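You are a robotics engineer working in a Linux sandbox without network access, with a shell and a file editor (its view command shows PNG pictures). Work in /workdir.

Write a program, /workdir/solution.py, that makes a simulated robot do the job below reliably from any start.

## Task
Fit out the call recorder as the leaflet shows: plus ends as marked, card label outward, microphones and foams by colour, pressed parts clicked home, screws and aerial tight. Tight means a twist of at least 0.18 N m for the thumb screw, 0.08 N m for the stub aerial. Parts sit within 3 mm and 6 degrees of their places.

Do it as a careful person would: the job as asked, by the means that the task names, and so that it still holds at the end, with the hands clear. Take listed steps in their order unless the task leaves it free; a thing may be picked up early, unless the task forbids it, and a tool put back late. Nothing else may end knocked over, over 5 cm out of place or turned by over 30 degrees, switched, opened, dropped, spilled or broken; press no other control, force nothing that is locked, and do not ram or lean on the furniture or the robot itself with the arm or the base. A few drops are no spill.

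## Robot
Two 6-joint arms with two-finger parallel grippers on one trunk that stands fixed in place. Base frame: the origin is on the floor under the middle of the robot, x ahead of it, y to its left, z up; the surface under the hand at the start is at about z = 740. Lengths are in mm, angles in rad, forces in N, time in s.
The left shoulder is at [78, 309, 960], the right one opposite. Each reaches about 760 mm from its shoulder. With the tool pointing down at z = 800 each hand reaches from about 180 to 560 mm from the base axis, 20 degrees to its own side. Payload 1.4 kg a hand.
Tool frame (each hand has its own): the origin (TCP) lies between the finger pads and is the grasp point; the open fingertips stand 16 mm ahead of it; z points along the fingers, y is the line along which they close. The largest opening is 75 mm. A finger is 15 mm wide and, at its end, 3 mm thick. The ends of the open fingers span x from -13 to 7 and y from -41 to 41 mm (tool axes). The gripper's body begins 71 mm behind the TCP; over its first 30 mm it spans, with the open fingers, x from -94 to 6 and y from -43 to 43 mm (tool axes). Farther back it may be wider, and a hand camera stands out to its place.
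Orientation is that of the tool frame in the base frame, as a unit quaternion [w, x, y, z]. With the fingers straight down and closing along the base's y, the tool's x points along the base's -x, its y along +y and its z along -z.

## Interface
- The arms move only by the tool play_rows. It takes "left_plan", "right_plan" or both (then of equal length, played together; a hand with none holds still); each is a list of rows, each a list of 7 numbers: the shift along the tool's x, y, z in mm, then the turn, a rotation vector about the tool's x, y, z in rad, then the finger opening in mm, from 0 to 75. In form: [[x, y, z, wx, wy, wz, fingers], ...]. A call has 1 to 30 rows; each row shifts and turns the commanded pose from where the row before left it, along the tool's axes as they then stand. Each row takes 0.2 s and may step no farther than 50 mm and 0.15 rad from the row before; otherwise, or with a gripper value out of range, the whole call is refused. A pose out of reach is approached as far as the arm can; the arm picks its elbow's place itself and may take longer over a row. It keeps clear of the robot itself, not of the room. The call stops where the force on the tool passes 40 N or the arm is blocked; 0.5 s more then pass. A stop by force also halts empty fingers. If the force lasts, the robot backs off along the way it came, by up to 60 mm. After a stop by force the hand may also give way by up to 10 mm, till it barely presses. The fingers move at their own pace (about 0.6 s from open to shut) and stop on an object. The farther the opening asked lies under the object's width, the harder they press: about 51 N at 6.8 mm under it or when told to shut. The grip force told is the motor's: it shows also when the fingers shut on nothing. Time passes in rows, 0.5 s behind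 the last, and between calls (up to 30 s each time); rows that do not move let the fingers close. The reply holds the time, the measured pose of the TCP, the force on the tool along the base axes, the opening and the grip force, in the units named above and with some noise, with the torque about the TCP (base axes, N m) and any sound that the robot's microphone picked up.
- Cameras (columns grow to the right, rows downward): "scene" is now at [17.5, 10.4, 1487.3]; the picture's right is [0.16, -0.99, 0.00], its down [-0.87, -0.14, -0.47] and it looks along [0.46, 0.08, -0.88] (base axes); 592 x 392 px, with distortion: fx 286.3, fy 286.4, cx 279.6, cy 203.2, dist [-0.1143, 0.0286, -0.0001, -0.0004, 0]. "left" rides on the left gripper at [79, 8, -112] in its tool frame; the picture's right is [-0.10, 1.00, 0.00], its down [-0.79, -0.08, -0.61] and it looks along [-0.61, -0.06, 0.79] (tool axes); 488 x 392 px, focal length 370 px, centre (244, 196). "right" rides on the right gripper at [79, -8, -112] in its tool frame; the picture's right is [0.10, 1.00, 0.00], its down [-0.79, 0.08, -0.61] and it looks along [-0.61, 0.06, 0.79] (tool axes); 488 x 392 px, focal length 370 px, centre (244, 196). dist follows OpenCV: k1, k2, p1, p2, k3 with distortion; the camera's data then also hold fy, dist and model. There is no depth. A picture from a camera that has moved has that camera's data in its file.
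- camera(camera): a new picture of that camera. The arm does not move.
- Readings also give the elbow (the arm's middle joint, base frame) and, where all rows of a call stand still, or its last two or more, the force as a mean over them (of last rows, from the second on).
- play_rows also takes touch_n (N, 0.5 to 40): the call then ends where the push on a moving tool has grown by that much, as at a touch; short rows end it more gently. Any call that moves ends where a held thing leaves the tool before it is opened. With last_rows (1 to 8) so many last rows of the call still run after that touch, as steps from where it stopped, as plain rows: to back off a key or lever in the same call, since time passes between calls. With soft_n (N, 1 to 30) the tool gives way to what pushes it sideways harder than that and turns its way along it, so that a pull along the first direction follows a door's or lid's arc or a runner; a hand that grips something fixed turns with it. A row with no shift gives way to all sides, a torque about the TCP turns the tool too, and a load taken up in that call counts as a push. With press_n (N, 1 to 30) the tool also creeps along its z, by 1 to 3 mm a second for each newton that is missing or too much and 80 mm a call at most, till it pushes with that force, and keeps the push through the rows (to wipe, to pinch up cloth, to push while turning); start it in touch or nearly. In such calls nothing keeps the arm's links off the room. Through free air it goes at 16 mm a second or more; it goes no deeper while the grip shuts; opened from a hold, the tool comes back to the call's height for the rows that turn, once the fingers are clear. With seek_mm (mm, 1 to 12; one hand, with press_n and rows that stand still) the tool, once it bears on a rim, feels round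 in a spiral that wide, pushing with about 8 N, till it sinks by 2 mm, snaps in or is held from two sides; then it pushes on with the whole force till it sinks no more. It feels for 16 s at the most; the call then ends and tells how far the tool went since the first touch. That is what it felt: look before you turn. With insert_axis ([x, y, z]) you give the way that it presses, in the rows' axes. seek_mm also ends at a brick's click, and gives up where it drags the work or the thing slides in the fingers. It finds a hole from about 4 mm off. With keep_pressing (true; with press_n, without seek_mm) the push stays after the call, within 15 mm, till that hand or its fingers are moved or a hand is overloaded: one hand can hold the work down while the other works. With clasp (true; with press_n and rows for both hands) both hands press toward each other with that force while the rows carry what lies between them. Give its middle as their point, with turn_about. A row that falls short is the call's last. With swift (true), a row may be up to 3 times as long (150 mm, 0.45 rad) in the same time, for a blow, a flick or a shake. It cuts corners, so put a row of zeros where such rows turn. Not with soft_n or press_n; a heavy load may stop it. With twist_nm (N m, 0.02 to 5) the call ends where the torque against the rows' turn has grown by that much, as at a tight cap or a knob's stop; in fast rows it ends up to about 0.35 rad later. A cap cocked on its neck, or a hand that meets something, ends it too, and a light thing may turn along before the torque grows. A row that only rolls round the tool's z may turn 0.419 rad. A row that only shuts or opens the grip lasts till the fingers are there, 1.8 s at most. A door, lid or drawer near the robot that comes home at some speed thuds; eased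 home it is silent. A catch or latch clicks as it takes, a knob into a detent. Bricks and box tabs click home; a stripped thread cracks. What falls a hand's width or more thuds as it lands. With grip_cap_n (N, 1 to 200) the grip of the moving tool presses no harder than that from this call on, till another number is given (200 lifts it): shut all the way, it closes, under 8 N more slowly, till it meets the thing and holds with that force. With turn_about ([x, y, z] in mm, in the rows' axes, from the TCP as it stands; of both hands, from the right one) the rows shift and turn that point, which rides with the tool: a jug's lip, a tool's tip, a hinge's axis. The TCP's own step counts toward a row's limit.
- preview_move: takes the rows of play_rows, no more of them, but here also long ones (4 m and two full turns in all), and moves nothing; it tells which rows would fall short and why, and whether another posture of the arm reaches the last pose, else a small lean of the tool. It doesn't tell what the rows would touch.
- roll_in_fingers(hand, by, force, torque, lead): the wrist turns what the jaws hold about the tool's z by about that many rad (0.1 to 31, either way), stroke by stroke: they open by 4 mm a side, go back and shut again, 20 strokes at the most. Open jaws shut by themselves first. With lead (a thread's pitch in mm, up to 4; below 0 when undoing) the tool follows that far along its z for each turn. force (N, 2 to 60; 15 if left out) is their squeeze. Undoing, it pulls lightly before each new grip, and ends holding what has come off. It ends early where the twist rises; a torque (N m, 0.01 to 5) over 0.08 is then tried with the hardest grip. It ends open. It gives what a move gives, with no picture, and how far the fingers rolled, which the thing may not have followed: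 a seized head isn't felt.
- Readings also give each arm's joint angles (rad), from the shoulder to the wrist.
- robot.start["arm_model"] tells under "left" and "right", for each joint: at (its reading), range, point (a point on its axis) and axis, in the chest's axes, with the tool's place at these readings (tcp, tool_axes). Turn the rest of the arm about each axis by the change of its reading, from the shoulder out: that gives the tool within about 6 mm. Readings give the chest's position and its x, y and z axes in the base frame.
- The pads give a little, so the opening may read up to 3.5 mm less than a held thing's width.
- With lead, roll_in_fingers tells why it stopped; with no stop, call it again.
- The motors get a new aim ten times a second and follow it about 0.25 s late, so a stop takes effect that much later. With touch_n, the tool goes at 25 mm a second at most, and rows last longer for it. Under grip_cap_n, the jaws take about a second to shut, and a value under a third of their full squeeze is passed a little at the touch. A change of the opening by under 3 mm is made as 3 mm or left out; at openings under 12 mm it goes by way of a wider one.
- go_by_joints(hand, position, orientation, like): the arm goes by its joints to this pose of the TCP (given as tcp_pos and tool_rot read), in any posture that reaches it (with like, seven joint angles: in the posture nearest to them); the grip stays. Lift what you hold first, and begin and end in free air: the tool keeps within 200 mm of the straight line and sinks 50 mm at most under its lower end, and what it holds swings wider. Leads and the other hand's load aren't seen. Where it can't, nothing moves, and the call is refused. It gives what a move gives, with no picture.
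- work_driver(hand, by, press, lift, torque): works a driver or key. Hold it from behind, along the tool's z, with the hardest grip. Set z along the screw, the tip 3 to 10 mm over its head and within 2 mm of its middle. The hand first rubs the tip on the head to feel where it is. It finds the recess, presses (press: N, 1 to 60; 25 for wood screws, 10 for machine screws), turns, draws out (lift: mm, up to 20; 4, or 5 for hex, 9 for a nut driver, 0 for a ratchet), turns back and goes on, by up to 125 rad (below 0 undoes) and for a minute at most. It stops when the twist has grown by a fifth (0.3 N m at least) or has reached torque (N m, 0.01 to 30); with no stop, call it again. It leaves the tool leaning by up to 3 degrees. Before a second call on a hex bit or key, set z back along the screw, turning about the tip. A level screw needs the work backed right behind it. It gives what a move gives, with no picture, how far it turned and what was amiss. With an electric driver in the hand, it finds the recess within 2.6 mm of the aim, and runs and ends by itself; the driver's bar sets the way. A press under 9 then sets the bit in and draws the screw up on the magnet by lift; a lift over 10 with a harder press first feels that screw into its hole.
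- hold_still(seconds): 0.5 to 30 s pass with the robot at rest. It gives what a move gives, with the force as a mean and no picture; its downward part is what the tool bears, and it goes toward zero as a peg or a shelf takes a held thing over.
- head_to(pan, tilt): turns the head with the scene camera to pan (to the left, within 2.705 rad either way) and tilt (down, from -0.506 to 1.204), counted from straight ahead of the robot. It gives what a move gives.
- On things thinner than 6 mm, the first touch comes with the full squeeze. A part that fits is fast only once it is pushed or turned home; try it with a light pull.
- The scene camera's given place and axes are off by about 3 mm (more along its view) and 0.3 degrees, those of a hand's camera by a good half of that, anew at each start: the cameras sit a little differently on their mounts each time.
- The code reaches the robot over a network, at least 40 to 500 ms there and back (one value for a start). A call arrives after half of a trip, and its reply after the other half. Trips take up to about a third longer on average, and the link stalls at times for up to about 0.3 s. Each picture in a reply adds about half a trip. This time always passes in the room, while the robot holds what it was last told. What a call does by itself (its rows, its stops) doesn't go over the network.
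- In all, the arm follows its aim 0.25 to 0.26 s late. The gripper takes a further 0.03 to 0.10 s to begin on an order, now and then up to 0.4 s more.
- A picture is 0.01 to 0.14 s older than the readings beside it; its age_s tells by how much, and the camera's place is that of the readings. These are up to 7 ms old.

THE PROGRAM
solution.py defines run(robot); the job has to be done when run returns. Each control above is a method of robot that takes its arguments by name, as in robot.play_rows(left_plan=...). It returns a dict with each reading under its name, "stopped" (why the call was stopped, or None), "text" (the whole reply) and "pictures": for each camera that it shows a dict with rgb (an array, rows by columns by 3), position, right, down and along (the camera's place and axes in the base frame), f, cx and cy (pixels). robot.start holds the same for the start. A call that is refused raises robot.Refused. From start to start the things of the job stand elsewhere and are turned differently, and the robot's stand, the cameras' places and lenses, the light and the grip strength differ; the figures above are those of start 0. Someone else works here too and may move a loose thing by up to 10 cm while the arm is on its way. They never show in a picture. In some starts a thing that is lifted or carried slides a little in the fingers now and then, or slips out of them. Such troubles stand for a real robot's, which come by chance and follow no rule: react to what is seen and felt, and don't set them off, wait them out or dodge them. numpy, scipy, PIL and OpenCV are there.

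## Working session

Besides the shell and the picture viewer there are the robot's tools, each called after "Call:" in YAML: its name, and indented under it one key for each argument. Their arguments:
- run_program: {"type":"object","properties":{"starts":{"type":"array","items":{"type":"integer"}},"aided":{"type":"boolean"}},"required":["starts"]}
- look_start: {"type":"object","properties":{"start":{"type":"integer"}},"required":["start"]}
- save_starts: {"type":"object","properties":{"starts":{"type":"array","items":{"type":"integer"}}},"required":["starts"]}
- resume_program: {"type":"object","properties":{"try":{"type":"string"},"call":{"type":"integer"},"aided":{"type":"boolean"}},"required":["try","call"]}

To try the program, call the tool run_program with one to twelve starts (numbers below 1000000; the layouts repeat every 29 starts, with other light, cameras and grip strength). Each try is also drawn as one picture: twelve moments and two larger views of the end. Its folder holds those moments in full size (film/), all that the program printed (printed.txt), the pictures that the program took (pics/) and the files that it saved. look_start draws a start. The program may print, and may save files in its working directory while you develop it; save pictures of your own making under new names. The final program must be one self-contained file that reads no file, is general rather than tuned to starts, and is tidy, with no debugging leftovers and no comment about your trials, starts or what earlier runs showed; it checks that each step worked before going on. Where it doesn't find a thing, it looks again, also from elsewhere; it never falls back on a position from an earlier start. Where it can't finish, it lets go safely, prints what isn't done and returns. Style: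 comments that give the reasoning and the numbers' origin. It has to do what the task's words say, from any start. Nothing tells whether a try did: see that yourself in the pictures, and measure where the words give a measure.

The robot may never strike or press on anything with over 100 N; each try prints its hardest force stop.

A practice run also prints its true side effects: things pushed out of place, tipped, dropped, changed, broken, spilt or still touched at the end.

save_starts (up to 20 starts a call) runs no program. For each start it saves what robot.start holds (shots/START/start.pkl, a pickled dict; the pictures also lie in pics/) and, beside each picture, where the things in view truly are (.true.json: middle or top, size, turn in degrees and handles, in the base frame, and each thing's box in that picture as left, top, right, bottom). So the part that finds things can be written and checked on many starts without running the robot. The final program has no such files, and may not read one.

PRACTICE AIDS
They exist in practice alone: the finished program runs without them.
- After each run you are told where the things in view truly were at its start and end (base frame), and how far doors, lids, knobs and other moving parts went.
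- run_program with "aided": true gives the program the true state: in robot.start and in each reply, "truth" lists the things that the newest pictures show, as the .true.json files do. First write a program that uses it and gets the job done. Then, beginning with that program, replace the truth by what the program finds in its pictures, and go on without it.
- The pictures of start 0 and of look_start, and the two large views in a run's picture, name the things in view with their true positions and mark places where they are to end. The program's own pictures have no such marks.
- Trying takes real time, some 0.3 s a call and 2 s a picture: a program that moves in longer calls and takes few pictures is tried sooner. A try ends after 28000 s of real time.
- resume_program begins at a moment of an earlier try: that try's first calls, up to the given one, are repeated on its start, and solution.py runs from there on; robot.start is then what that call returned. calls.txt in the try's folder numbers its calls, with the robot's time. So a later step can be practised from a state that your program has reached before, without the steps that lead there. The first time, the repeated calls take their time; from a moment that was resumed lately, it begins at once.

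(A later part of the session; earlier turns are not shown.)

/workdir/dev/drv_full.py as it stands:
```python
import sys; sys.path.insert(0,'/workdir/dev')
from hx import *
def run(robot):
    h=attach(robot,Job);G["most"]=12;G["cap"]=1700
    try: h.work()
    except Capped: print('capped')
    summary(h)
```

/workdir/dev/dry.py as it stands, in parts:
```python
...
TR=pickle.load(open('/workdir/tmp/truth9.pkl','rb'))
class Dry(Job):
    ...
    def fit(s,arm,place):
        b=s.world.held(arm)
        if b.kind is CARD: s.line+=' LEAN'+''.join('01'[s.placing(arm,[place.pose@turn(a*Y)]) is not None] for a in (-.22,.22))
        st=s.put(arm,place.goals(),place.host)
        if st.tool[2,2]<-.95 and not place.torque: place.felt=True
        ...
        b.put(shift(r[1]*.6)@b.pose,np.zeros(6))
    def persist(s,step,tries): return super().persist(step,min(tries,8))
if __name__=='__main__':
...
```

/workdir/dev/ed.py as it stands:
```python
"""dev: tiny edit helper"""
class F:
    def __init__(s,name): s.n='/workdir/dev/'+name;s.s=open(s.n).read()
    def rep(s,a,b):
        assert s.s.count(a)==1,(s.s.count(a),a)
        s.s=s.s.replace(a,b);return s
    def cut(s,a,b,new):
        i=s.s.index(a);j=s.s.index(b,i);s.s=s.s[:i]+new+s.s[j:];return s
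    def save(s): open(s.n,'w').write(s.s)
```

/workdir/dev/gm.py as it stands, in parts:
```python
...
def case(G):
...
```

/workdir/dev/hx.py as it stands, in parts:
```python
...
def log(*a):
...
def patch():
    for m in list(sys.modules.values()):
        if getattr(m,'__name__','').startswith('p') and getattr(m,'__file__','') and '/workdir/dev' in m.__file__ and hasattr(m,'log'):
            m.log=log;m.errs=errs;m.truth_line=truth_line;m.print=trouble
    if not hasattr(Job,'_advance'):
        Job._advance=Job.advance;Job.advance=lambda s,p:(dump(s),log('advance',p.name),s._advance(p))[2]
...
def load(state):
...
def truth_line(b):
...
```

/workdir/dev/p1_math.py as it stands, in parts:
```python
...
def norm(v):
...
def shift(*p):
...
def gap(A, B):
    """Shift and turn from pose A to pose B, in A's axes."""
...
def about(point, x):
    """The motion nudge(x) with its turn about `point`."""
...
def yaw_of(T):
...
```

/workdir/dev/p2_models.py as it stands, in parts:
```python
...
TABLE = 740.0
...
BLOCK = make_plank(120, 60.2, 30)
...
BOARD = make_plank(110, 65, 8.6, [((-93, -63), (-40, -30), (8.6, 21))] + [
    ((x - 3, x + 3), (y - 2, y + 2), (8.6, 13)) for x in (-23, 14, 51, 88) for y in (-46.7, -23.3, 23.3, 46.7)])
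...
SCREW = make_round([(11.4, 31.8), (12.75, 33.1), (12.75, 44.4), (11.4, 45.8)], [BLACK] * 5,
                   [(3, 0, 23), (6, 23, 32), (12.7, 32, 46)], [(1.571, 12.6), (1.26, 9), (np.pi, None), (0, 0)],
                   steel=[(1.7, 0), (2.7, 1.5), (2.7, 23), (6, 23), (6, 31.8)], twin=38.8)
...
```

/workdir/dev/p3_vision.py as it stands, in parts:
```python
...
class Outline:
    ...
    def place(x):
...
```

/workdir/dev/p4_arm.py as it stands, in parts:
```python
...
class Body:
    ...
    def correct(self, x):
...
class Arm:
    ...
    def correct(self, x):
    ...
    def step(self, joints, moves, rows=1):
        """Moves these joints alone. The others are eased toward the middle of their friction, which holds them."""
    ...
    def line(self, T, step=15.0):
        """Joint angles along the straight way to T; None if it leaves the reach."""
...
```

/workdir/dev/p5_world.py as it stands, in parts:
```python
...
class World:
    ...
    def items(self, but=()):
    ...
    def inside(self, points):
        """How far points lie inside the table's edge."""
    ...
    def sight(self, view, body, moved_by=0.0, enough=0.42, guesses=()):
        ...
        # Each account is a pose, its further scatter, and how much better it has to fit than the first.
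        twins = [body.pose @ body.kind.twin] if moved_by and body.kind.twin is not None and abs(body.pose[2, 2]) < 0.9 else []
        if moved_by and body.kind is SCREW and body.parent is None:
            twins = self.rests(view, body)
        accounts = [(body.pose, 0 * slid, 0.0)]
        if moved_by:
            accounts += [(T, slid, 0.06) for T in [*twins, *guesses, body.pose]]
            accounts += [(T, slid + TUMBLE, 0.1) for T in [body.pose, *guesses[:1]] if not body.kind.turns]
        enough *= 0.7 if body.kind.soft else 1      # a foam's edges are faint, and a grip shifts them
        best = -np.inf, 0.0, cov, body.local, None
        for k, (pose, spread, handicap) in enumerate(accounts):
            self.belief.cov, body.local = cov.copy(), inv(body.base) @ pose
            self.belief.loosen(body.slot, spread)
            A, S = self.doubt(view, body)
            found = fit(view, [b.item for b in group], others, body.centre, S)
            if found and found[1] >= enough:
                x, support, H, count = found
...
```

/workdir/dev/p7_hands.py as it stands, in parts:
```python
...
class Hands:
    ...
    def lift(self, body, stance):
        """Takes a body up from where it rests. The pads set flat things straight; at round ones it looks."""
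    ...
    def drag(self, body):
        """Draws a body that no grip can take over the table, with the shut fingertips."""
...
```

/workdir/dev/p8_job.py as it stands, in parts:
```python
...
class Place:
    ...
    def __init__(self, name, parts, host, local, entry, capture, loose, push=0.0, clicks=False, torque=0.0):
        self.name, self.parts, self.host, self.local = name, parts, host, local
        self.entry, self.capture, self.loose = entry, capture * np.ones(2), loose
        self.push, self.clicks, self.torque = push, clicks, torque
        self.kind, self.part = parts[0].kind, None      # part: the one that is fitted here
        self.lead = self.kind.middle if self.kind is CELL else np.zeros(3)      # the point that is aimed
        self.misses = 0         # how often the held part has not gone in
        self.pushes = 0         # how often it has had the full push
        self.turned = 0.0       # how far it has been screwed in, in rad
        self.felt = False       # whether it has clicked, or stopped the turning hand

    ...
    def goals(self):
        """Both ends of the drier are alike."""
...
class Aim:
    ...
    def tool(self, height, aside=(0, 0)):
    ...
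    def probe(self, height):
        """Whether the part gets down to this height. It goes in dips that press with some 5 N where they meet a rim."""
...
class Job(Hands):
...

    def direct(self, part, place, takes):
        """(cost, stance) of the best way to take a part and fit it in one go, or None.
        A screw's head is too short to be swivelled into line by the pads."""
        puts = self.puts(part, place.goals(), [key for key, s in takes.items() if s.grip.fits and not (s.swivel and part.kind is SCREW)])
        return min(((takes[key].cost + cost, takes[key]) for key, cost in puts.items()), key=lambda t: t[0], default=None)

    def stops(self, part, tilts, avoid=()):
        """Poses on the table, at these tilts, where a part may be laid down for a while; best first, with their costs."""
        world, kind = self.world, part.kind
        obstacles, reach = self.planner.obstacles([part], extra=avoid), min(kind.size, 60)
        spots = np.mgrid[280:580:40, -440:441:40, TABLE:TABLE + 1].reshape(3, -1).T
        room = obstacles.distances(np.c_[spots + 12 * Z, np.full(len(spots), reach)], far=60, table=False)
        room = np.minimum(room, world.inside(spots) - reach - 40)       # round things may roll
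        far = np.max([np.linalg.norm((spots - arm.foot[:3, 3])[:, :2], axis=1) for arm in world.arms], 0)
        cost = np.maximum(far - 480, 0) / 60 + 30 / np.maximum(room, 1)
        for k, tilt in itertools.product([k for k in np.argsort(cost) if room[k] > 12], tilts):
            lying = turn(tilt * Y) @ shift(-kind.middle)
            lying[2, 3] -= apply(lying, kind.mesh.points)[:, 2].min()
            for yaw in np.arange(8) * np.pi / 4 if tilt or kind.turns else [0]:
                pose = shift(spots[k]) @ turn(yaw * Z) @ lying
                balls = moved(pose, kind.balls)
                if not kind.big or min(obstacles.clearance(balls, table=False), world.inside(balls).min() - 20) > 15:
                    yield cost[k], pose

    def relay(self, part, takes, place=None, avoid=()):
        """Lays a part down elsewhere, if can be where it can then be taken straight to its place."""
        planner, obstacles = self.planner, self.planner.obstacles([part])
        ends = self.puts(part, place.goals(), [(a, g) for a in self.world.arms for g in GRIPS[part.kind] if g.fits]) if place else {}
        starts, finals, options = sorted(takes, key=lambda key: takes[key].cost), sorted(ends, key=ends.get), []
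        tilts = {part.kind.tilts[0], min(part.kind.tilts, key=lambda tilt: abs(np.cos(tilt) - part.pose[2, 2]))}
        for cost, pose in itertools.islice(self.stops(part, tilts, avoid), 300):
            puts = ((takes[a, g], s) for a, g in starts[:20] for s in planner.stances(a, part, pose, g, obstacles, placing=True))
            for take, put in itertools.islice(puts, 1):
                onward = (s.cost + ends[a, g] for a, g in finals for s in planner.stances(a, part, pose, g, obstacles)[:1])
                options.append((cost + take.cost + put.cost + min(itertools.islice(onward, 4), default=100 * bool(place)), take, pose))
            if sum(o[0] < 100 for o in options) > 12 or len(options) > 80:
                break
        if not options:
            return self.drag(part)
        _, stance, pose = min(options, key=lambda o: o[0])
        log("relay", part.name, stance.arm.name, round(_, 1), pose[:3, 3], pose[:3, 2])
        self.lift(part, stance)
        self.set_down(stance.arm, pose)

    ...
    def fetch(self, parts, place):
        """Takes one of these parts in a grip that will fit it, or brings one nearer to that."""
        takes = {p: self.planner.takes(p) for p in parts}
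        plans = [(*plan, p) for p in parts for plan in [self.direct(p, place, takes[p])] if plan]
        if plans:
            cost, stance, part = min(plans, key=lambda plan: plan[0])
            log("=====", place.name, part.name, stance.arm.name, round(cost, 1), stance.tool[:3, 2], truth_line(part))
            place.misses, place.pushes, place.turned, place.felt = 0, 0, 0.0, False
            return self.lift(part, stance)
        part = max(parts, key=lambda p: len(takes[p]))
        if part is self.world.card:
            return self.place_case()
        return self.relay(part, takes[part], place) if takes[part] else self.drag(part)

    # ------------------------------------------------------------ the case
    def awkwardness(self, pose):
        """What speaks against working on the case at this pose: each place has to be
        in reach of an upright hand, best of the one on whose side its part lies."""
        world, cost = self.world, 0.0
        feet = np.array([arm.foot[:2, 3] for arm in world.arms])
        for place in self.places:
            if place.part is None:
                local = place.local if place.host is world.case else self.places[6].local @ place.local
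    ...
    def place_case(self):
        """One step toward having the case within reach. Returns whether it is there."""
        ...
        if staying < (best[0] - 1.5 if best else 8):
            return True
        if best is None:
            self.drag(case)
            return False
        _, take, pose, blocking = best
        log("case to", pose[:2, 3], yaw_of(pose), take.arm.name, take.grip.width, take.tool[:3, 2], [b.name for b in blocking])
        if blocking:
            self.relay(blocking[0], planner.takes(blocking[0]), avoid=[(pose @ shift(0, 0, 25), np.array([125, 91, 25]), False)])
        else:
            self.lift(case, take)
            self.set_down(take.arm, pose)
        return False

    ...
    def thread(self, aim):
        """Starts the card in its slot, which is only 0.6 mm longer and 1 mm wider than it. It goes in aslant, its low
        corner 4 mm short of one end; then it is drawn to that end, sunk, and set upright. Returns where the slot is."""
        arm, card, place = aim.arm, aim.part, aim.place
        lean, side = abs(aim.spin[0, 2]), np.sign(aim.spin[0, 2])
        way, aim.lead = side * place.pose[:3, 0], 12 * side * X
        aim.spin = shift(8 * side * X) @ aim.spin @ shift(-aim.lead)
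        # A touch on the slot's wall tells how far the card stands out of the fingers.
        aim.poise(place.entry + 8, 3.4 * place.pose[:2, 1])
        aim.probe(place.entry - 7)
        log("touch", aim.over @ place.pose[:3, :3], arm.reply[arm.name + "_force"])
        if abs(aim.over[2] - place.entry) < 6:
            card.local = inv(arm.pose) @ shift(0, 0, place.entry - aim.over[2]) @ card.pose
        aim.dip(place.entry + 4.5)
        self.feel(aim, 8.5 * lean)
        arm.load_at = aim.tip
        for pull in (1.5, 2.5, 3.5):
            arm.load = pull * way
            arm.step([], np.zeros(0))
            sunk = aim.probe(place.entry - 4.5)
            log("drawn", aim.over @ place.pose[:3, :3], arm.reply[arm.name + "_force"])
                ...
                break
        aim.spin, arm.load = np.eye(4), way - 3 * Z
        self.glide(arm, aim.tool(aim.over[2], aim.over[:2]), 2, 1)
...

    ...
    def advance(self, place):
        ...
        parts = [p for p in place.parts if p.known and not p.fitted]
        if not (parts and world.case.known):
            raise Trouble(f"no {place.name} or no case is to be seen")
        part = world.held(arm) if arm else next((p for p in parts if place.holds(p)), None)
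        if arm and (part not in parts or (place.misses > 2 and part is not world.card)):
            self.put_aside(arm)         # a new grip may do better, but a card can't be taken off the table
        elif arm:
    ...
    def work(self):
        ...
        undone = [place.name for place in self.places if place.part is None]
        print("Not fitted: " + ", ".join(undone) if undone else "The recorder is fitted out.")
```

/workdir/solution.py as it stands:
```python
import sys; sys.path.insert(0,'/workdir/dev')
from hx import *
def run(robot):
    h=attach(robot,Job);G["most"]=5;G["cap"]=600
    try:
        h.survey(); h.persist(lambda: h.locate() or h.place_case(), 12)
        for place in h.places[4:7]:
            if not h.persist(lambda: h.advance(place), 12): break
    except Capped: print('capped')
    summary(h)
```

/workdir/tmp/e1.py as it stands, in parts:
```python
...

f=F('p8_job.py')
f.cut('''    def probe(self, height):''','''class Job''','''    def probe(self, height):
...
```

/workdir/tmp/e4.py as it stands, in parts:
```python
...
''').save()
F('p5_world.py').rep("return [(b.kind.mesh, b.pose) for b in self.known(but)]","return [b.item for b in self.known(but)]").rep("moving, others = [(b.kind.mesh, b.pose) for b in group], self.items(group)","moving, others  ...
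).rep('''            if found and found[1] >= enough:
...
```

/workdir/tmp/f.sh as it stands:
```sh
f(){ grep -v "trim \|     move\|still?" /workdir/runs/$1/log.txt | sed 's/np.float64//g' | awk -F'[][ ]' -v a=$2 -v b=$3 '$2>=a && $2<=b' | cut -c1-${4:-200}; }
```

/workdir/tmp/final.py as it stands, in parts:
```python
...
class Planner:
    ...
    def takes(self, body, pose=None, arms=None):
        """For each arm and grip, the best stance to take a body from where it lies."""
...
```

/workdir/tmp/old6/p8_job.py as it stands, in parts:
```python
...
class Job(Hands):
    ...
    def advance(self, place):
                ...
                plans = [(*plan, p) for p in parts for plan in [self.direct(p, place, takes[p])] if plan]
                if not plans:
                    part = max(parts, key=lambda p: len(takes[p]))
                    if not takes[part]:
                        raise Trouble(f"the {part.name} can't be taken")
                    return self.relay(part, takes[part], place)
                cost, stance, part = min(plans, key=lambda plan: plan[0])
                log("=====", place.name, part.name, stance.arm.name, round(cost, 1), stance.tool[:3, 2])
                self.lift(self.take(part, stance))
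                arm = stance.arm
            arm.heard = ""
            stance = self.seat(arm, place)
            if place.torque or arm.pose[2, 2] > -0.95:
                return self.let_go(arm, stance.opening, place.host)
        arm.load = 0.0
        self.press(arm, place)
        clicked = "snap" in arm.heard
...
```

View /workdir/tmp/a.png

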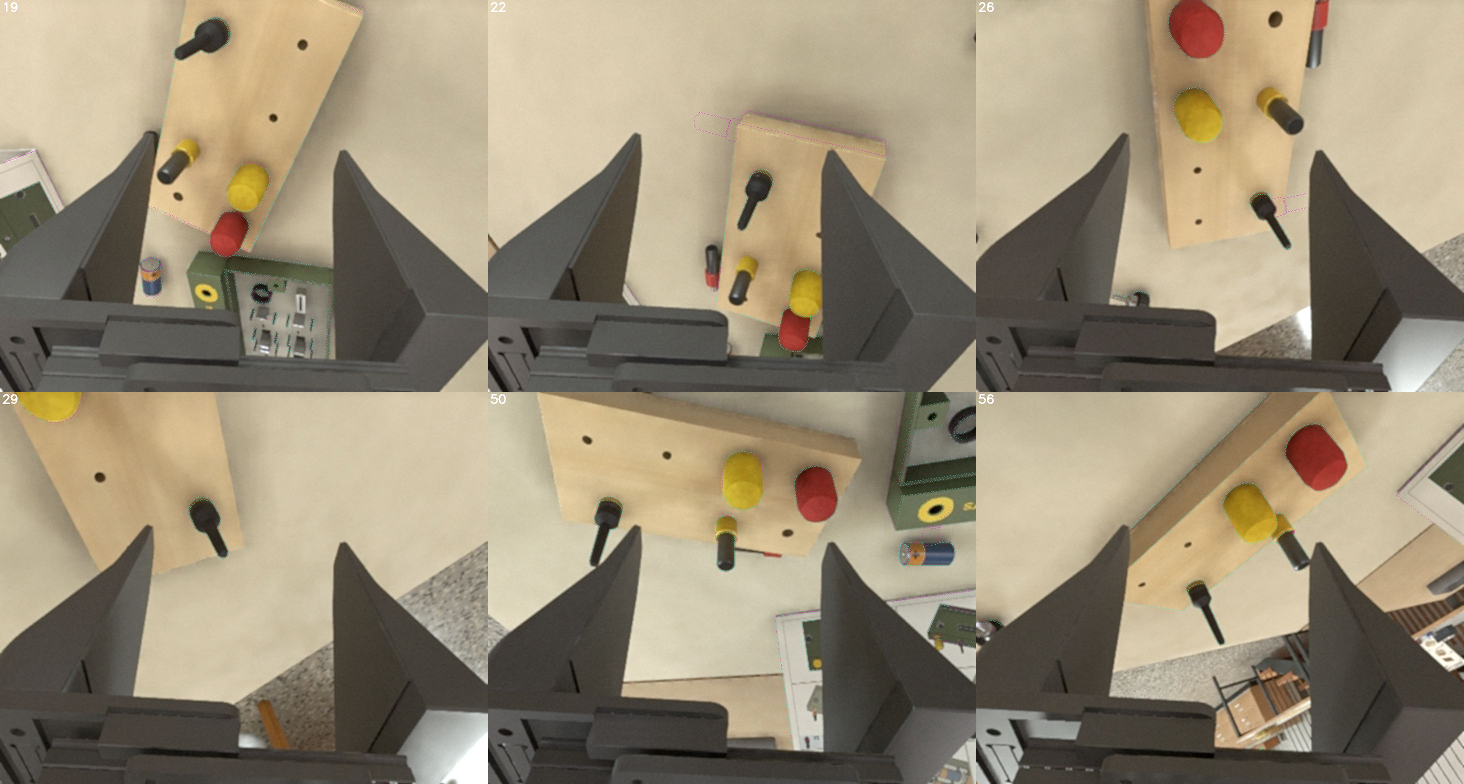

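```bash
cd /workdir && sed -n 1,59p dev/p2_models.py && cat > tmp/e2.py <<'EOF'
import sys; sys.path.insert(0,'/workdir/dev')
from ed import F
f=F('p8_job.py')
f.cut('''        for pull in (1.5, 2.5, 3.5):''','''        aim.spin, arm.load = np.eye(4)''','''        for pull in (2, 3.2):
            arm.load = pull * way
            arm.step([], np.zeros(0))
            aim.probe(place.entry - 4.5)
            log("drawn", aim.over @ place.pose[:3, :3], arm.reply[arm.name + "_force"])
''')
f.cut('''    def direct(self''','''        return min(((takes''','''    def direct(self, part, place, takes, choosy=True):
        """(cost, stance) of the best way to take a part and fit it in one go, or None.
        A screw's head is too short to be swivelled into line by the pads."""
        keys = [key for key, s in takes.items() if not choosy or (s.grip.fits and not (s.swivel and part.kind is SCREW))]
        puts = self.puts(part, place.goals(), keys)
''')
f.rep('''        spots = np.mgrid[280:580:40, -440:441:40, TABLE:TABLE + 1].reshape(3, -1).T
''','''        step, yaws = (20, 12) if kind.big else (40, 8)
        spots = np.mgrid[280:580:step, -480:481:step, TABLE:TABLE + 1].reshape(3, -1).T
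''')
f.rep("np.arange(8) * np.pi / 4 if tilt or kind.turns else [0]","np.arange(yaws) * 2 * np.pi / yaws if tilt or kind.turns else [0]")
f.rep("world.inside(balls).min() - 20) > 15:","world.inside(balls).min() - 15) > 12:")
f.cut('''    def relay(self''','''        planner, obstacles = self.planner''','''    def detour(self, part, takes, place=None, avoid=()):
        """(cost, stance, pose) of the best way to lay a part down elsewhere, or None.
        It costs 100 more if the part can't be taken from there straight to its place."""
''')
f.rep("self.stops(part, tilts, avoid), 300):\n            puts","self.stops(part, tilts, avoid), 1000 if part.kind.big else 300):\n            puts")
f.cut('''            if sum(o[0] < 100 for o in options)''','''        log("relay"''','''            if sum(o[0] < 100 for o in options) > (40 if part.kind.big else 12) or len(options) > (400 if part.kind.big else 80):
                break
        return min((o for o in options if norm(gap(part.pose, o[2]) * (1, 1, 1, 80, 80, 0)) > 30 or o[0] < 100),
                   key=lambda o: o[0], default=None)

    def relay(self, part, detour):
        """Carries out a detour; with none, drags the part."""
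        if detour is None:
            return self.drag(part)
        _, stance, pose = detour
''')
f.cut('''        if plans:
            cost, stance, part''','''    # ------------------------------------------------------------ the case''','''        if not plans:
            part = max(parts, key=lambda p: len(takes[p]))
            if part is self.world.card:
                return self.place_case()
            detour = self.detour(part, takes[part], place)
            makeshift = (detour is None or detour[0] > 100) and self.direct(part, place, takes[part], choosy=False)
            if not makeshift:
                return self.relay(part, detour)
            plans = [(*makeshift, part)]
        cost, stance, part = min(plans, key=lambda plan: plan[0])
        log("=====", place.name, part.name, stance.arm.name, round(cost, 1), stance.tool[:3, 2], truth_line(part))
        place.misses, place.pushes, place.turned, place.felt = 0, 0, 0.0, False
        self.lift(part, stance)

''')
f.rep('''            self.relay(blocking[0], planner.takes(blocking[0]), avoid=[(pose @ shift(0, 0, 25), np.array([125, 91, 25]), False)])
''','''            avoid = [(pose @ shift(0, 0, 25), np.array([125, 91, 25]), False)]
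            self.relay(blocking[0], self.detour(blocking[0], planner.takes(blocking[0]), avoid=avoid))
''')
f.rep('''        if not (parts and world.case.known):
''','''        if not (parts and world.case.known):
            place.searches += 1
            for body in [world.case, *place.parts]:
                body.unseen |= place.searches < 3       # it may have been overlooked
''')
f.rep('''        self.misses = 0 ''','''        self.searches = 0       # how often its part has been searched for in vain
        self.misses = 0 ''')
f.save()
f=F('p5_world.py')
f.rep("enough *= 0.7 if body.kind.soft else 1      # a foam's edges are faint, and a grip shifts them","enough *= 0.7 if body.kind.soft or body.kind in (BLOCK, BOARD) else 1      # foam and wood have faint edges")
f.save()
EOF
python tmp/e2.py && cat > tmp/t3.py <<'EOF'
import sys; sys.path.insert(0,'/workdir/dev')
from hx import *
import time
for st in ('runs/028_start69/state/0221.pkl','runs/028_start69/state/0307.pkl','runs/028_start66/state/0166.pkl','runs/028_start66/state/0204.pkl'):
    h=load(st); w=h.world;t=time.time();place=h.places[6];tk=h.planner.takes(w.lid)
    d=h.detour(w.lid,tk,place);print(len(tk),d and (d[0],d[2][:3,3],yaw_of(d[2])),h.direct(w.lid,place,tk,False),time.time()-t)
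EOF
python tmp/t3.py
```

```text
from p1_math import *

# ------------------------------------------------------------------ models
# Sizes were measured from pictures of the parts, and colours are as they look
# from above once the table's is scaled to MAT's. Each thing's z axis points up as it
# stands or is fitted, from its lowest point; a cell's runs from minus to plus.
TABLE = 740.0
MAT, GREEN, GREY, HOLE, BLACK, STEEL, BRASS, RED, YELLOW, ORANGE, BLUE, WHITE, WOOD, PAPER = range(14)
PAINTS = np.float32([(180, 166, 136), (80, 84, 55), (106, 101, 89), (18, 17, 14), (46, 44, 40), (118, 113, 103),
                     (140, 100, 42), (145, 44, 35), (180, 142, 32), (165, 100, 45), (50, 58, 78), (215, 206, 192),
                     (187, 156, 109), (205, 195, 177)])

# Places in the case: x runs along the deck toward the yellow socket, y toward the deck.
FLOOR, RIM, DECK, LID_TOP = 7.0, 28.0, 40.0, 45.0
CRADLES = [(-56, 2), (-56, -44), (8, 2), (8, -44)]
SLOT, RING, STUD = (66, -46), (66, 2), (0, 60.3)
BOSSES = [(-102.2, -21), (102.2, -21)]
SOCKETS = {"red": (-85, 60.3), "yellow": (85, 60.3)}
HOLDER = shift(-78, -35, 8.6)       # where the card stands on the board


def slab(xs, ys, zs):
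    """A box for the collision test."""
    low, high = np.sort([xs, ys, zs], 1).T
    return shift((low + high) / 2), (high - low) / 2, False


def drum(radius, zs, centre=(0, 0)):
    """An upright cylinder for the collision test."""
    return shift(*centre, np.mean(zs)), np.array([radius, radius, (zs[1] - zs[0]) / 2]), True


class Kind:
    """A sort of thing: how it looks, the room it takes and how it can rest.
    A rest is (tilt of its axis, height of its middle over what it rests on)."""

    def __init__(self, mesh, solids, rests=((0, None),), turns=1, weight=0.0):
        self.mesh, self.solids, self.weight = mesh, solids, weight      # the weight in N, where it matters
        self.soft = False
        self.twin = None            # the turn end for end, where the thing then looks much the same
        self.turns = turns          # how often it looks the same in a full turn; 0 if round
        self.length = mesh.points[:, 2].max()
        self.middle = np.array([0, 0, self.length / 2])
        self.size = np.linalg.norm(mesh.points - self.middle, axis=1).max()
        self.big = self.size > 100
        self.rests = [(tilt, self.length / 2 if height is None else height) for tilt, height in rests]
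        self.tilts = [tilt for tilt, height in rests if tilt or height is None]       # those on a bare top
        self.dots = mesh.dots(self.size / (9 if self.big else 6.5))
        balls = []
        for pose, half, is_round in solids:
            r = min(half.min(), 14)
            lines = [np.linspace(r - h, h - r, int((h - r) / max(r, 8) + 1.8)) for h in half]
            points = np.stack(np.meshgrid(*lines), -1).reshape(-1, 3)
            if is_round:
                points = points[np.hypot(*points[:, :2].T) <= half[0] - r + 0.01] if r == half[0] else \
                    np.vstack([circle(half[0] - r, (0, 0, z), 8) for z in lines[2]])
            balls += [(*p, r) for p in apply(pose, points)]
        self.balls = np.array(balls)

1 (np.float64(15.593998904932189), array([520., -60., 734.]), -2.0943951023931957) None 0.15276050567626953
18 (np.float64(11.244926606646441), array([540., -60., 734.]), -2.0943951023931957) (np.float64(3.6795711162673626), <p6_plan.Stance object at 0x7f1a8f2216d0>) 0.21521663665771484
1 (np.float64(17.426518285170996), array([340., 460., 734.]), -1.5707963267948968) None 0.3475170135498047
2 (np.float64(14.685907389778137), array([480., 100., 734.]), -1.5707963267948968) None 0.3468954563140869
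```

```bash
cd /workdir/dev && sed -i 's/for a in (-.22,.22))/for a in (-.14,.14,-.09,.09))/; s/super().persist(step,min(tries,8))/super().persist(step,min(tries,12))/' dry.py && cat > mc.py <<'EOF'
from dry import *
import io,contextlib
seed=int(sys.argv[1])
for n in sorted({k%29:k for k in TR}.values()):
    rng=np.random.default_rng(seed*100+n);t=time.time()
    S=about(np.array([450,0,740.]),np.r_[rng.normal(0,7,2),0,0,0,rng.normal(0,.01)])
    poses={k:S@T for k,T in TR[n][1].items()}
    j=Dry(n,poses);w=j.world
    for a in w.arms: a.correct(np.r_[rng.normal(0,1,6)*[.015,.015,.015,.035,.035,.04],rng.normal(0,4,3),rng.normal(0,.008,3),np.zeros(6)])
    out=io.StringIO()
    with contextlib.redirect_stdout(out): j.work()
    o=out.getvalue();bad=('Not fitted' in o or 'Trying' in o or any(x in j.line for x in('NOROUTE','BADPUT','NOUP','LEAN00')))
    print(n%29,'BAD' if bad else 'ok',j.line.count(':')-1,j.line.count('DRAG'),round(time.time()-t),'s',(j.line[-400:]+' | '+o[:200].replace('\n',';')) if bad else '',flush=True)
EOF
(OMP_NUM_THREADS=1 python mc.py 1 > ../tmp/mc1.txt 2>&1 &) ; OMP_NUM_THREADS=1 timeout 560 python mc.py 2 > ../tmp/mc2.txt 2>&1; cat ../tmp/mc1.txt | tr '\n' ';' ; echo; cat ../tmp/mc2.txt | tr '\n' ';'
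```

```text
0 ok 20 1 45 s ;3 ok 20 0 47 s ;5 ok 23 3 60 s ;7 ok 23 2 56 s ;9 ok 21 1 44 s ;12 ok 20 0 46 s ;14 ok 19 0 45 s ;17 ok 22 1 41 s ;20 ok 19 1 38 s ;23 ok 18 0 43 s ;25 ok 22 2 45 s ;
0 ok 20 1 44 s ;3 ok 19 0 40 s ;5 ok 20 3 46 s ;7 ok 22 3 52 s ;9 ok 21 1 43 s ;12 ok 20 0 46 s ;14 ok 20 0 50 s ;17 ok 22 1 40 s ;20 ok 18 1 36 s ;23 ok 18 0 45 s ;25 ok 24 4 50 s ;27 ok 20 0 49 s ;
```

```bash
cd /workdir && pkill -f mc.py; cp dev/drv_full.py solution.py
```

```text
(no output)
```

Call:
run_program:
  starts: [69,71,76,77,79,80,82,86]
  aided: true

```text
start 69: the program ran to its end; ended at 3089 s after 1631 calls; force stops 0; side effects: none; picture: runs/029_start69/film.png
truly, at the start (base frame, mm): recorder case middle [478.0, -50.0, 764.0], turned -90.0 degrees; drier canister middle [600.0, -11.0, 755.0], turned 70.0 degrees; recorder lid middle [691.0, 261.0, 760.0], turned -81.0 degrees; recorder cell middle [338.0, -102.0, 753.0], turned -154.0 degrees; recorder cell middle [299.0, -37.0, 753.0], turned -114.0 degrees; recorder cell middle [445.0, 404.0, 753.0], turned -1.0 degrees; recorder cell middle [456.0, 78.0, 753.0], turned 0.0 degrees; memory card middle [430.0, 293.0, 765.0], turned -90.0 degrees; thumb screw middle [355.0, -238.0, 753.0], turned -89.0 degrees; thumb screw middle [300.0, -416.0, 752.0], turned -136.0 degrees; stub aerial middle [492.0, -400.0, 804.0], turned -90.0 degrees; red microphone middle [565.0, -208.0, 750.0], turned -38.0 degrees; yellow microphone middle [584.0, -274.0, 750.0], turned -69.0 degrees; red foam windshield middle [427.0, -235.0, 790.0], turned -90.0 degrees; yellow foam windshield middle [427.0, -295.0, 790.0], turned -90.0 degrees; drilled block middle [460.0, -325.0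, 759.0], turned -90.0 degrees
truly, at the end (base frame, mm): recorder case middle [349.0, -41.0, 764.0], turned 165.0 degrees; recorder lid middle [353.0, -21.0, 782.0], turned 165.0 degrees; thumb screw middle [255.0, 6.0, 785.0], turned -162.0 degrees; thumb screw middle [453.0, -46.0, 785.0], turned -1.0 degrees; stub aerial middle [333.0, -99.0, 815.0], turned -79.0 degrees; red microphone middle [416.0, -120.0, 801.0], turned -127.0 degrees; yellow microphone middle [251.0, -77.0, 801.0], turned 115.0 degrees; red foam windshield middle [416.0, -120.0, 829.0], turned 120.0 degrees; yellow foam windshield middle [251.0, -77.0, 829.0], turned -17.0 degrees
t 3089 calls 1631 undone []

start 71: the program ran to its end; ended at 2255 s after 1144 calls; force stops 0; side effects: none; picture: runs/029_start71/film.png
truly, at the start (base frame, mm): recorder case middle [481.0, -107.0, 764.0], turned -90.0 degrees; drier canister middle [609.0, -83.0, 755.0], turned -56.0 degrees; recorder lid middle [700.0, 249.0, 760.0], turned 32.0 degrees; recorder cell middle [324.0, -198.0, 753.0], turned -98.0 degrees; recorder cell middle [310.0, 8.0, 753.0], turned -94.0 degrees; recorder cell middle [455.0, 204.0, 762.0], turned -173.0 degrees; recorder cell middle [349.0, 76.0, 753.0], turned 56.0 degrees; memory card middle [438.0, 231.0, 765.0], turned -91.0 degrees; thumb screw middle [430.0, -405.0, 770.0], turned -90.0 degrees; thumb screw middle [305.0, -377.0, 753.0], turned 14.0 degrees; stub aerial middle [492.0, -450.0, 804.0], turned -90.0 degrees; red microphone middle [556.0, -265.0, 750.0], turned -94.0 degrees; yellow microphone middle [567.0, -324.0, 750.0], turned -117.0 degrees; red foam windshield middle [427.0, -285.0, 790.0], turned -90.0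 degrees; yellow foam windshield middle [427.0, -345.0, 790.0], turned -90.0 degrees; drilled block middle [460.0, -375.0, 759.0], turned -90.0 degrees
truly, at the end (base frame, mm): recorder case middle [363.0, -82.0, 764.0], turned -15.0 degrees; recorder lid middle [357.0, -103.0, 782.0], turned -15.0 degrees; thumb screw middle [259.0, -77.0, 785.0], turned 68.0 degrees; thumb screw middle [456.0, -129.0, 785.0], turned -42.0 degrees; stub aerial middle [378.0, -24.0, 815.0], turned -83.0 degrees; red microphone middle [296.0, -3.0, 801.0], turned 75.0 degrees; yellow microphone middle [460.0, -46.0, 801.0], turned 111.0 degrees; red foam windshield middle [296.0, -3.0, 829.0], turned -35.0 degrees; yellow foam windshield middle [460.0, -46.0, 829.0], turned -120.0 degrees
t 2255 calls 1144 undone []

start 76: the program ran to its end; ended at 2434 s after 1083 calls; force stops 0; side effects: rec cell on the floor; picture: runs/029_start76/film.png
truly, at the start (base frame, mm): recorder case middle [566.0, 107.0, 764.0], turned -94.0 degrees; drier canister middle [471.0, 533.0, 755.0], turned 48.0 degrees; recorder lid middle [765.0, 471.0, 760.0], turned 22.0 degrees; recorder cell middle [368.0, 379.0, 753.0], turned 80.0 degrees; recorder cell middle [442.0, 293.0, 758.0], turned -178.0 degrees; recorder cell middle [713.0, 150.0, 753.0], turned 90.0 degrees; recorder cell middle [393.0, 89.0, 753.0], turned -18.0 degrees; thumb screw middle [377.0, -162.0, 752.0], turned -148.0 degrees; thumb screw middle [393.0, -341.0, 752.0], turned -129.0 degrees; red microphone middle [543.0, -41.0, 750.0], turned -61.0 degrees; yellow microphone middle [585.0, -146.0, 750.0], turned -29.0 degrees; red foam windshield middle [477.0, -85.0, 790.0], turned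 -90.0 degrees; yellow foam windshield middle [477.0, -145.0, 790.0], turned -90.0 degrees; drilled block middle [510.0, -175.0, 759.0], turned -90.0 degrees; cell board middle [533.0, 365.0, 750.0], turned -93.0 degrees
truly, at the end (base frame, mm): recorder case middle [306.0, -5.0, 764.0], turned -90.0 degrees; drier canister middle [471.0, 533.0, 755.0], turned 48.0 degrees; recorder lid middle [765.0, 471.0, 760.0], turned 22.0 degrees; recorder cell middle [262.0, 52.0, 763.0], turned -91.0 degrees; recorder cell middle [307.0, -12.0, 763.0], turned -90.0 degrees; recorder cell middle [308.0, 52.0, 763.0], turned -91.0 degrees; memory card middle [503.0, 445.0, 765.0], turned -93.0 degrees; thumb screw middle [377.0, -162.0, 752.0], turned -148.0 degrees; thumb screw middle [393.0, -341.0, 752.0], turned -129.0 degrees; stub aerial middle [542.0, -250.0, 804.0], turned -90.0 degrees; red microphone middle [543.0, -41.0, 750.0], turned -61.0 degrees; yellow microphone middle [585.0, -146.0, 750.0], turned -29.0 degrees; red foam windshield middle [474.0, -90.0, 790.0], turned -89.0 degrees; yellow foam windshield middle [477.0, -145.0, 790.0], turned -90.0 degrees; cell board middle [533.0, 365.0, 750.0], turned -93.0 degrees
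capped
t 2434 calls 1083 undone ['cell', 'card', 'drier', 'lid', 'thumb screw', 'thumb screw', 'aerial', 'red microphone', 'yellow microphone', 'red foam', 'yellow foam']

start 77: the program ran to its end; ended at 2711 s after 1435 calls; force stops 0; side effects: none; picture: runs/029_start77/film.png
truly, at the start (base frame, mm): recorder case middle [610.0, 62.0, 764.0], turned 7.0 degrees; drier canister middle [262.0, 142.0, 755.0], turned 74.0 degrees; recorder lid middle [630.0, 334.0, 760.0], turned -77.0 degrees; recorder cell middle [405.0, -17.0, 753.0], turned 24.0 degrees; recorder cell middle [425.0, 350.0, 762.0], turned -9.0 degrees; recorder cell middle [317.0, 332.0, 753.0], turned 7.0 degrees; recorder cell middle [382.0, 113.0, 753.0], turned 57.0 degrees; memory card middle [421.0, 380.0, 765.0], turned -90.0 degrees; thumb screw middle [513.0, -285.0, 770.0], turned -100.0 degrees; thumb screw middle [251.0, -296.0, 753.0], turned 155.0 degrees; stub aerial middle [566.0, -340.0, 804.0], turned -100.0 degrees; red microphone middle [657.0, -173.0, 750.0], turned -23.0 degrees; yellow microphone middle [622.0, -269.0, 750.0], turned -31.0 degrees; red foam windshield middle [532.0, -166.0, 790.0], turned -100.0 degrees; yellow foam windshield middle [521.0, -225.0, 790.0], turned -100.0 degrees; cell board middle [455.0, 302.0, 750.0], turned -90.0 degrees
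truly, at the end (base frame, mm): recorder case middle [303.0, -44.0, 764.0], turned -89.0 degrees; recorder lid middle [281.0, -44.0, 782.0], turned -89.0 degrees; thumb screw middle [280.0, 58.0, 785.0], turned -119.0 degrees; thumb screw middle [283.0, -146.0, 785.0], turned 23.0 degrees; stub aerial middle [363.0, -43.0, 815.0], turned 137.0 degrees; red microphone middle [361.0, 42.0, 801.0], turned 175.0 degrees; yellow microphone middle [364.0, -128.0, 801.0], turned -91.0 degrees; red foam windshield middle [361.0, 42.0, 829.0], turned -48.0 degrees; yellow foam windshield middle [364.0, -128.0, 830.0], turned 104.0 degrees; drilled block middle [530.0, -263.0, 759.0], turned -93.0 degrees
capped
t 2711 calls 1435 undone ['yellow foam']

start 79: the program ran to its end; ended at 2443 s after 1175 calls; force stops 0; side effects: none; picture: runs/029_start79/film.png
truly, at the start (base frame, mm): recorder case middle [561.0, -41.0, 764.0], turned -1.0 degrees; drier canister middle [386.0, 337.0, 755.0], turned -100.0 degrees; recorder lid middle [724.0, 234.0, 760.0], turned -82.0 degrees; recorder cell middle [612.0, 100.0, 753.0], turned 83.0 degrees; recorder cell middle [511.0, 273.0, 762.0], turned 106.0 degrees; recorder cell middle [554.0, 92.0, 753.0], turned 90.0 degrees; recorder cell middle [341.0, 170.0, 753.0], turned -142.0 degrees; memory card middle [430.0, 293.0, 765.0], turned -90.0 degrees; thumb screw middle [358.0, -320.0, 770.0], turned -109.0 degrees; thumb screw middle [466.0, -525.0, 753.0], turned -86.0 degrees; stub aerial middle [402.0, -383.0, 804.0], turned -109.0 degrees; red microphone middle [571.0, -280.0, 750.0], turned -108.0 degrees; red foam windshield middle [395.0, -206.0, 790.0], turned -109.0 degrees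; yellow foam windshield middle [375.0, -263.0, 790.0], turned -109.0 degrees; drilled block middle [396.0, -302.0, 759.0], turned -109.0 degrees; cell board middle [465.0, 215.0, 750.0], turned -90.0 degrees
truly, at the end (base frame, mm): recorder case middle [349.0, -34.0, 764.0], turned -2.0 degrees; recorder lid middle [349.0, -55.0, 782.0], turned -2.0 degrees; thumb screw middle [247.0, -52.0, 785.0], turned -31.0 degrees; thumb screw middle [451.0, -58.0, 785.0], turned -24.0 degrees; stub aerial middle [351.0, 26.0, 815.0], turned -74.0 degrees; yellow microphone middle [436.0, 24.0, 801.0], turned -109.0 degrees; red foam windshield middle [266.0, 28.0, 829.0], turned 126.0 degrees; yellow foam windshield middle [436.0, 24.0, 829.0], turned -4.0 degrees
t 2443 calls 1175 undone []

start 80: the program ran to its end; ended at 2204 s after 1437 calls; force stops 0; side effects: rec cell is still touched; picture: runs/029_start80/film.png
truly, at the start (base frame, mm): recorder case middle [434.0, -153.0, 764.0], turned 176.0 degrees; drier canister middle [711.0, -127.0, 755.0], turned -141.0 degrees; recorder lid middle [700.0, 200.0, 760.0], turned -108.0 degrees; recorder cell middle [699.0, -68.0, 753.0], turned -171.0 degrees; recorder cell middle [506.0, -22.0, 753.0], turned -144.0 degrees; recorder cell middle [255.0, 136.0, 753.0], turned 120.0 degrees; recorder cell middle [603.0, -207.0, 753.0], turned 37.0 degrees; memory card middle [415.0, 210.0, 765.0], turned -88.0 degrees; thumb screw middle [435.0, -487.0, 770.0], turned -89.0 degrees; thumb screw middle [317.0, -525.0, 749.0], turned 27.0 degrees; stub aerial middle [497.0, -532.0, 804.0], turned -89.0 degrees; red microphone middle [600.0, -342.0, 750.0], turned 126.0 degrees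; yellow microphone middle [575.0, -404.0, 750.0], turned -14.0 degrees; red foam windshield middle [431.0, -367.0, 790.0], turned -89.0 degrees; yellow foam windshield middle [431.0, -427.0, 790.0], turned -89.0 degrees; cell board middle [453.0, 133.0, 750.0], turned -88.0 degrees
truly, at the end (base frame, mm): recorder case middle [384.0, -117.0, 764.0], turned 166.0 degrees; recorder lid middle [700.0, 200.0, 760.0], turned -108.0 degrees; recorder cell middle [439.0, -133.0, 762.0], turned 166.0 degrees; recorder cell middle [423.0, -77.0, 779.0], turned 166.0 degrees; recorder cell middle [603.0, -207.0, 753.0], turned 37.0 degrees; memory card middle [415.0, 210.0, 765.0], turned -88.0 degrees; thumb screw middle [435.0, -487.0, 770.0], turned -89.0 degrees; thumb screw middle [317.0, -525.0, 749.0], turned 27.0 degrees; stub aerial middle [497.0, -532.0, 804.0], turned -89.0 degrees; cell board middle [453.0, 133.0, 750.0], turned -88.0 degrees; drilled block middle [464.0, -457.0, 759.0], turned -89.0 degrees
capped
t 2204 calls 1437 undone ['cell', 'cell', 'cell', 'card', 'drier', 'lid', 'thumb screw', 'thumb screw', 'aerial', 'red microphone', 'yellow microphone', 'red foam', 'yellow foam']

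start 82: the program ran to its end; ended at 2429 s after 1326 calls; force stops 0; side effects: none; picture: runs/029_start82/film.png
truly, at the start (base frame, mm): recorder case middle [421.0, -174.0, 764.0], turned -180.0 degrees; drier canister middle [339.0, -59.0, 755.0], turned 12.0 degrees; recorder lid middle [704.0, 227.0, 760.0], turned -74.0 degrees; recorder cell middle [332.0, 205.0, 753.0], turned 66.0 degrees; recorder cell middle [591.0, -44.0, 753.0], turned -149.0 degrees; recorder cell middle [480.0, 185.0, 762.0], turned 26.0 degrees; recorder cell middle [662.0, 43.0, 753.0], turned -39.0 degrees; memory card middle [424.0, 182.0, 765.0], turned -91.0 degrees; thumb screw middle [377.0, -491.0, 770.0], turned -89.0 degrees; thumb screw middle [337.0, -546.0, 753.0], turned 103.0 degrees; stub aerial middle [439.0, -535.0, 804.0], turned -89.0 degrees; red microphone middle [481.0, -363.0, 750.0], turned 12.0 degrees; yellow microphone middle [522.0, -409.0, 750.0], turned 71.0 degrees; red foam windshield middle [372.0, -371.0, 790.0], turned -89.0 degrees; yellow foam windshield middle [373.0, -431.0, 790.0], turned -89.0 degrees; drilled block middle [406.0, -460.0, 759.0], turned -89.0 degrees
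truly, at the end (base frame, mm): recorder case middle [349.0, -173.0, 764.0], turned -164.0 degrees; recorder lid middle [343.0, -153.0, 782.0], turned -164.0 degrees; thumb screw middle [442.0, -125.0, 785.0], turned 63.0 degrees; thumb screw middle [245.0, -181.0, 785.0], turned 101.0 degrees; stub aerial middle [366.0, -231.0, 815.0], turned -41.0 degrees; red microphone middle [447.0, -208.0, 801.0], turned -97.0 degrees; yellow microphone middle [284.0, -254.0, 801.0], turned -93.0 degrees; red foam windshield middle [447.0, -208.0, 829.0], turned 119.0 degrees; yellow foam windshield middle [284.0, -254.0, 829.0], turned 19.0 degrees; drilled block middle [405.0, -460.0, 759.0], turned -89.0 degrees
t 2429 calls 1326 undone []

start 86: the program ran to its end; ended at 2159 s after 1044 calls; force stops 0; side effects: none; picture: runs/029_start86/film.png
truly, at the start (base frame, mm): recorder case middle [446.0, 119.0, 764.0], turned 9.0 degrees; drier canister middle [647.0, 420.0, 755.0], turned 85.0 degrees; recorder lid middle [802.0, 387.0, 760.0], turned 104.0 degrees; recorder cell middle [436.0, 353.0, 761.0], turned -8.0 degrees; recorder cell middle [350.0, 388.0, 753.0], turned 151.0 degrees; recorder cell middle [666.0, 333.0, 753.0], turned -139.0 degrees; recorder cell middle [638.0, 155.0, 753.0], turned -144.0 degrees; memory card middle [471.0, 420.0, 765.0], turned -89.0 degrees; thumb screw middle [279.0, -174.0, 753.0], turned -10.0 degrees; thumb screw middle [512.0, -377.0, 749.0], turned -93.0 degrees; red microphone middle [588.0, -100.0, 750.0], turned -27.0 degrees; yellow microphone middle [540.0, -145.0, 790.0], turned -90.0 degrees; red foam windshield middle [477.0, -85.0, 790.0], turned -90.0 degrees; yellow foam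 windshield middle [477.0, -145.0, 790.0], turned -90.0 degrees; drilled block middle [510.0, -175.0, 759.0], turned -90.0 degrees; cell board middle [508.0, 343.0, 750.0], turned -89.0 degrees
truly, at the end (base frame, mm): recorder case middle [309.0, 0.0, 764.0], turned -91.0 degrees; recorder lid middle [288.0, 1.0, 782.0], turned -91.0 degrees; thumb screw middle [285.0, -101.0, 785.0], turned 68.0 degrees; thumb screw middle [290.0, 103.0, 785.0], turned 163.0 degrees; stub aerial middle [369.0, -1.0, 815.0], turned 149.0 degrees; red microphone middle [588.0, -101.0, 750.0], turned 19.0 degrees; yellow microphone middle [539.0, -145.0, 790.0], turned -90.0 degrees; red foam windshield middle [476.0, -85.0, 790.0], turned -90.0 degrees; yellow foam windshield middle [476.0, -145.0, 790.0], turned -90.0 degrees; drilled block middle [509.0, -175.0, 759.0], turned -90.0 degrees; leaflet middle [908.0, 20.0, 873.0], turned -85.0 degrees; cell board middle [507.0, 343.0, 750.0], turned -88.0 degrees
capped
t 2159 calls 1044 undone ['red microphone', 'yellow microphone', 'red foam', 'yellow foam']
```

```bash
cd /workdir; cat >> tmp/f.sh <<'EOF'
g(){ grep "!!\|relay\|case to\|thud\|crack\|drag \|=====\|check .* False False\|check .* False True" /workdir/runs/$1/log.txt | sed 's/np.float64//g; s/  */ /g' | awk -F'[][ ]' -v a=${2:-0} -v b=${3:-9999} '$2>=a && $2<=b' | cut -c1-${4:-125}; }
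EOF
. tmp/f.sh; for s in 76 80; do echo "== $s"; g 029_start$s; done
```

```text
== 76
[202 487] case to [310. 0.] -1.57 left 2.8 [-0. 0. -1.] ['cell 2']
[202 487] relay cell 2 left 4.8 [302.99 182.99 752.71] [ 0.71 0.71 -0. ]
[217 516] !! Trying again: stopped in row 8 (left hand): the held thing left the tool; the commanded pose is now the measured
[224 525] case to [310. 0.] -1.57 left 2.8 [-0. 0. -1.] ['cell 2']
[224 525] relay cell 2 left 4.9 [302.99 182.99 752.71] [ 0.71 0.71 -0. ]
[254 573] case to [310. 0.] -1.57 left 2.8 [-0. 0. -1.] []
[277 616] ===== cell cell 2 left 2.5 [ 0.02 0.02 -1. ] [314.0, 200.0, 753.0] yaw 45.0 tilt 0
[313 677] ===== cell cell 3 left 2.5 [ 0. 0.02 -1. ] [368.0, 379.0, 753.0] yaw 80.0 tilt 0
[316 689] >> heard: thud, thud
[318 690] !! Trying again: the cell 3 is not where it was
[561 1298] ===== cell cell 3 left 2.6 [ 0.02 0.01 -1. ] [397.0, 384.0, 753.0] yaw 26.0 tilt 178
[659 1524] >> heard: thud
[659 1524] !! Trying again: stopped in row 7 (left hand): the held thing left the tool; the commanded pose is now the measure
[665 1534] relay cell 3 left 8.7 [320. 175.95 752.71] [ 0. 1. -0.]
[681 1574] !! Trying again: stopped in row 16 (left hand): the held thing left the tool; the commanded pose is now the measur
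[688 1586] ===== cell cell 3 left 3.1 [ 0. -0.2 -0.98] [312.0, 203.0, 753.0] yaw 88.0 tilt 34
[731 1658] drag cell 1 left -1.16 [-72.75 42. 0. ] [ 0.76 -0.17 -0.62] [ 0.22 0.97 -0. ] [ 28.41 -16.4 4.71] [713.0, 150.0, 7
[747 1691] ===== cell cell 1 left 6.7 [ 0.5 -0.05 -0.87] [657.0, 184.0, 753.0] yaw 83.0 tilt 91
[784 1750] !! Trying again: no cell or no case is to be seen
[921 2081] !! Trying again: no cell or no case is to be seen
[1059 2409] !! Trying again: no cell or no case is to be seen
[1063 2413] !! Trying again: no cell or no case is to be seen
[1067 2418] !! Trying again: no cell or no case is to be seen
[1071 2422] !! Trying again: no cell or no case is to be seen
[1075 2426] !! Trying again: no cell or no case is to be seen
[1079 2430] !! Trying again: no cell or no case is to be seen
[1083 2434] !! Trying again: no cell or no case is to be seen
== 80
[39 99] case to [ 370. -125.] 2.88 right 45 [-0. -0. -1.] []
[63 145] ===== cell cell 3 right 3.2 [ 0.19 0.14 -0.97] [506.0, -22.0, 753.0] yaw -144.0 tilt 0
[99 208] ===== cell cell 1 right 4.4 [-0.18 0.19 -0.97] [255.0, 136.0, 753.0] yaw 120.0 tilt 0
[206 374] !! Trying again: the cell 1 did not find its way in
[295 504] !! Trying again: the cell 1 did not find its way in
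[390 643] !! Trying again: the cell 1 did not find its way in
[405 669] ===== cell cell 1 right 3.7 [-0.01 0. -1. ] [334.0, 77.0, 753.0] yaw 1.0 tilt 0
[513 834] !! Trying again: the cell 1 did not find its way in
[602 964] !! Trying again: the cell 1 did not find its way in
[696 1103] !! Trying again: the cell 1 did not find its way in
[712 1126] ===== cell cell 1 right 2.7 [-0.01 0.01 -1. ] [335.0, 79.0, 753.0] yaw 135.0 tilt 0
[813 1278] !! Trying again: the cell 1 did not find its way in
[909 1418] !! Trying again: the cell 1 did not find its way in
[1008 1563] !! Trying again: the cell 1 did not find its way in
[1022 1584] ===== cell cell 1 right 2.7 [-0.02 0.02 -1. ] [335.0, 77.0, 753.0] yaw 136.0 tilt 0
[1122 1733] !! Trying again: the cell 1 did not find its way in
[1214 1868] !! Trying again: the cell 1 did not find its way in
[1303 1999] !! Trying again: the cell 1 did not find its way in
[1318 2025] ===== cell cell 1 right 3.6 [ 0.01 -0. -1. ] [336.0, 79.0, 753.0] yaw 1.0 tilt 0
[1437 2204] !! Trying again: the cell 1 did not find its way in
```

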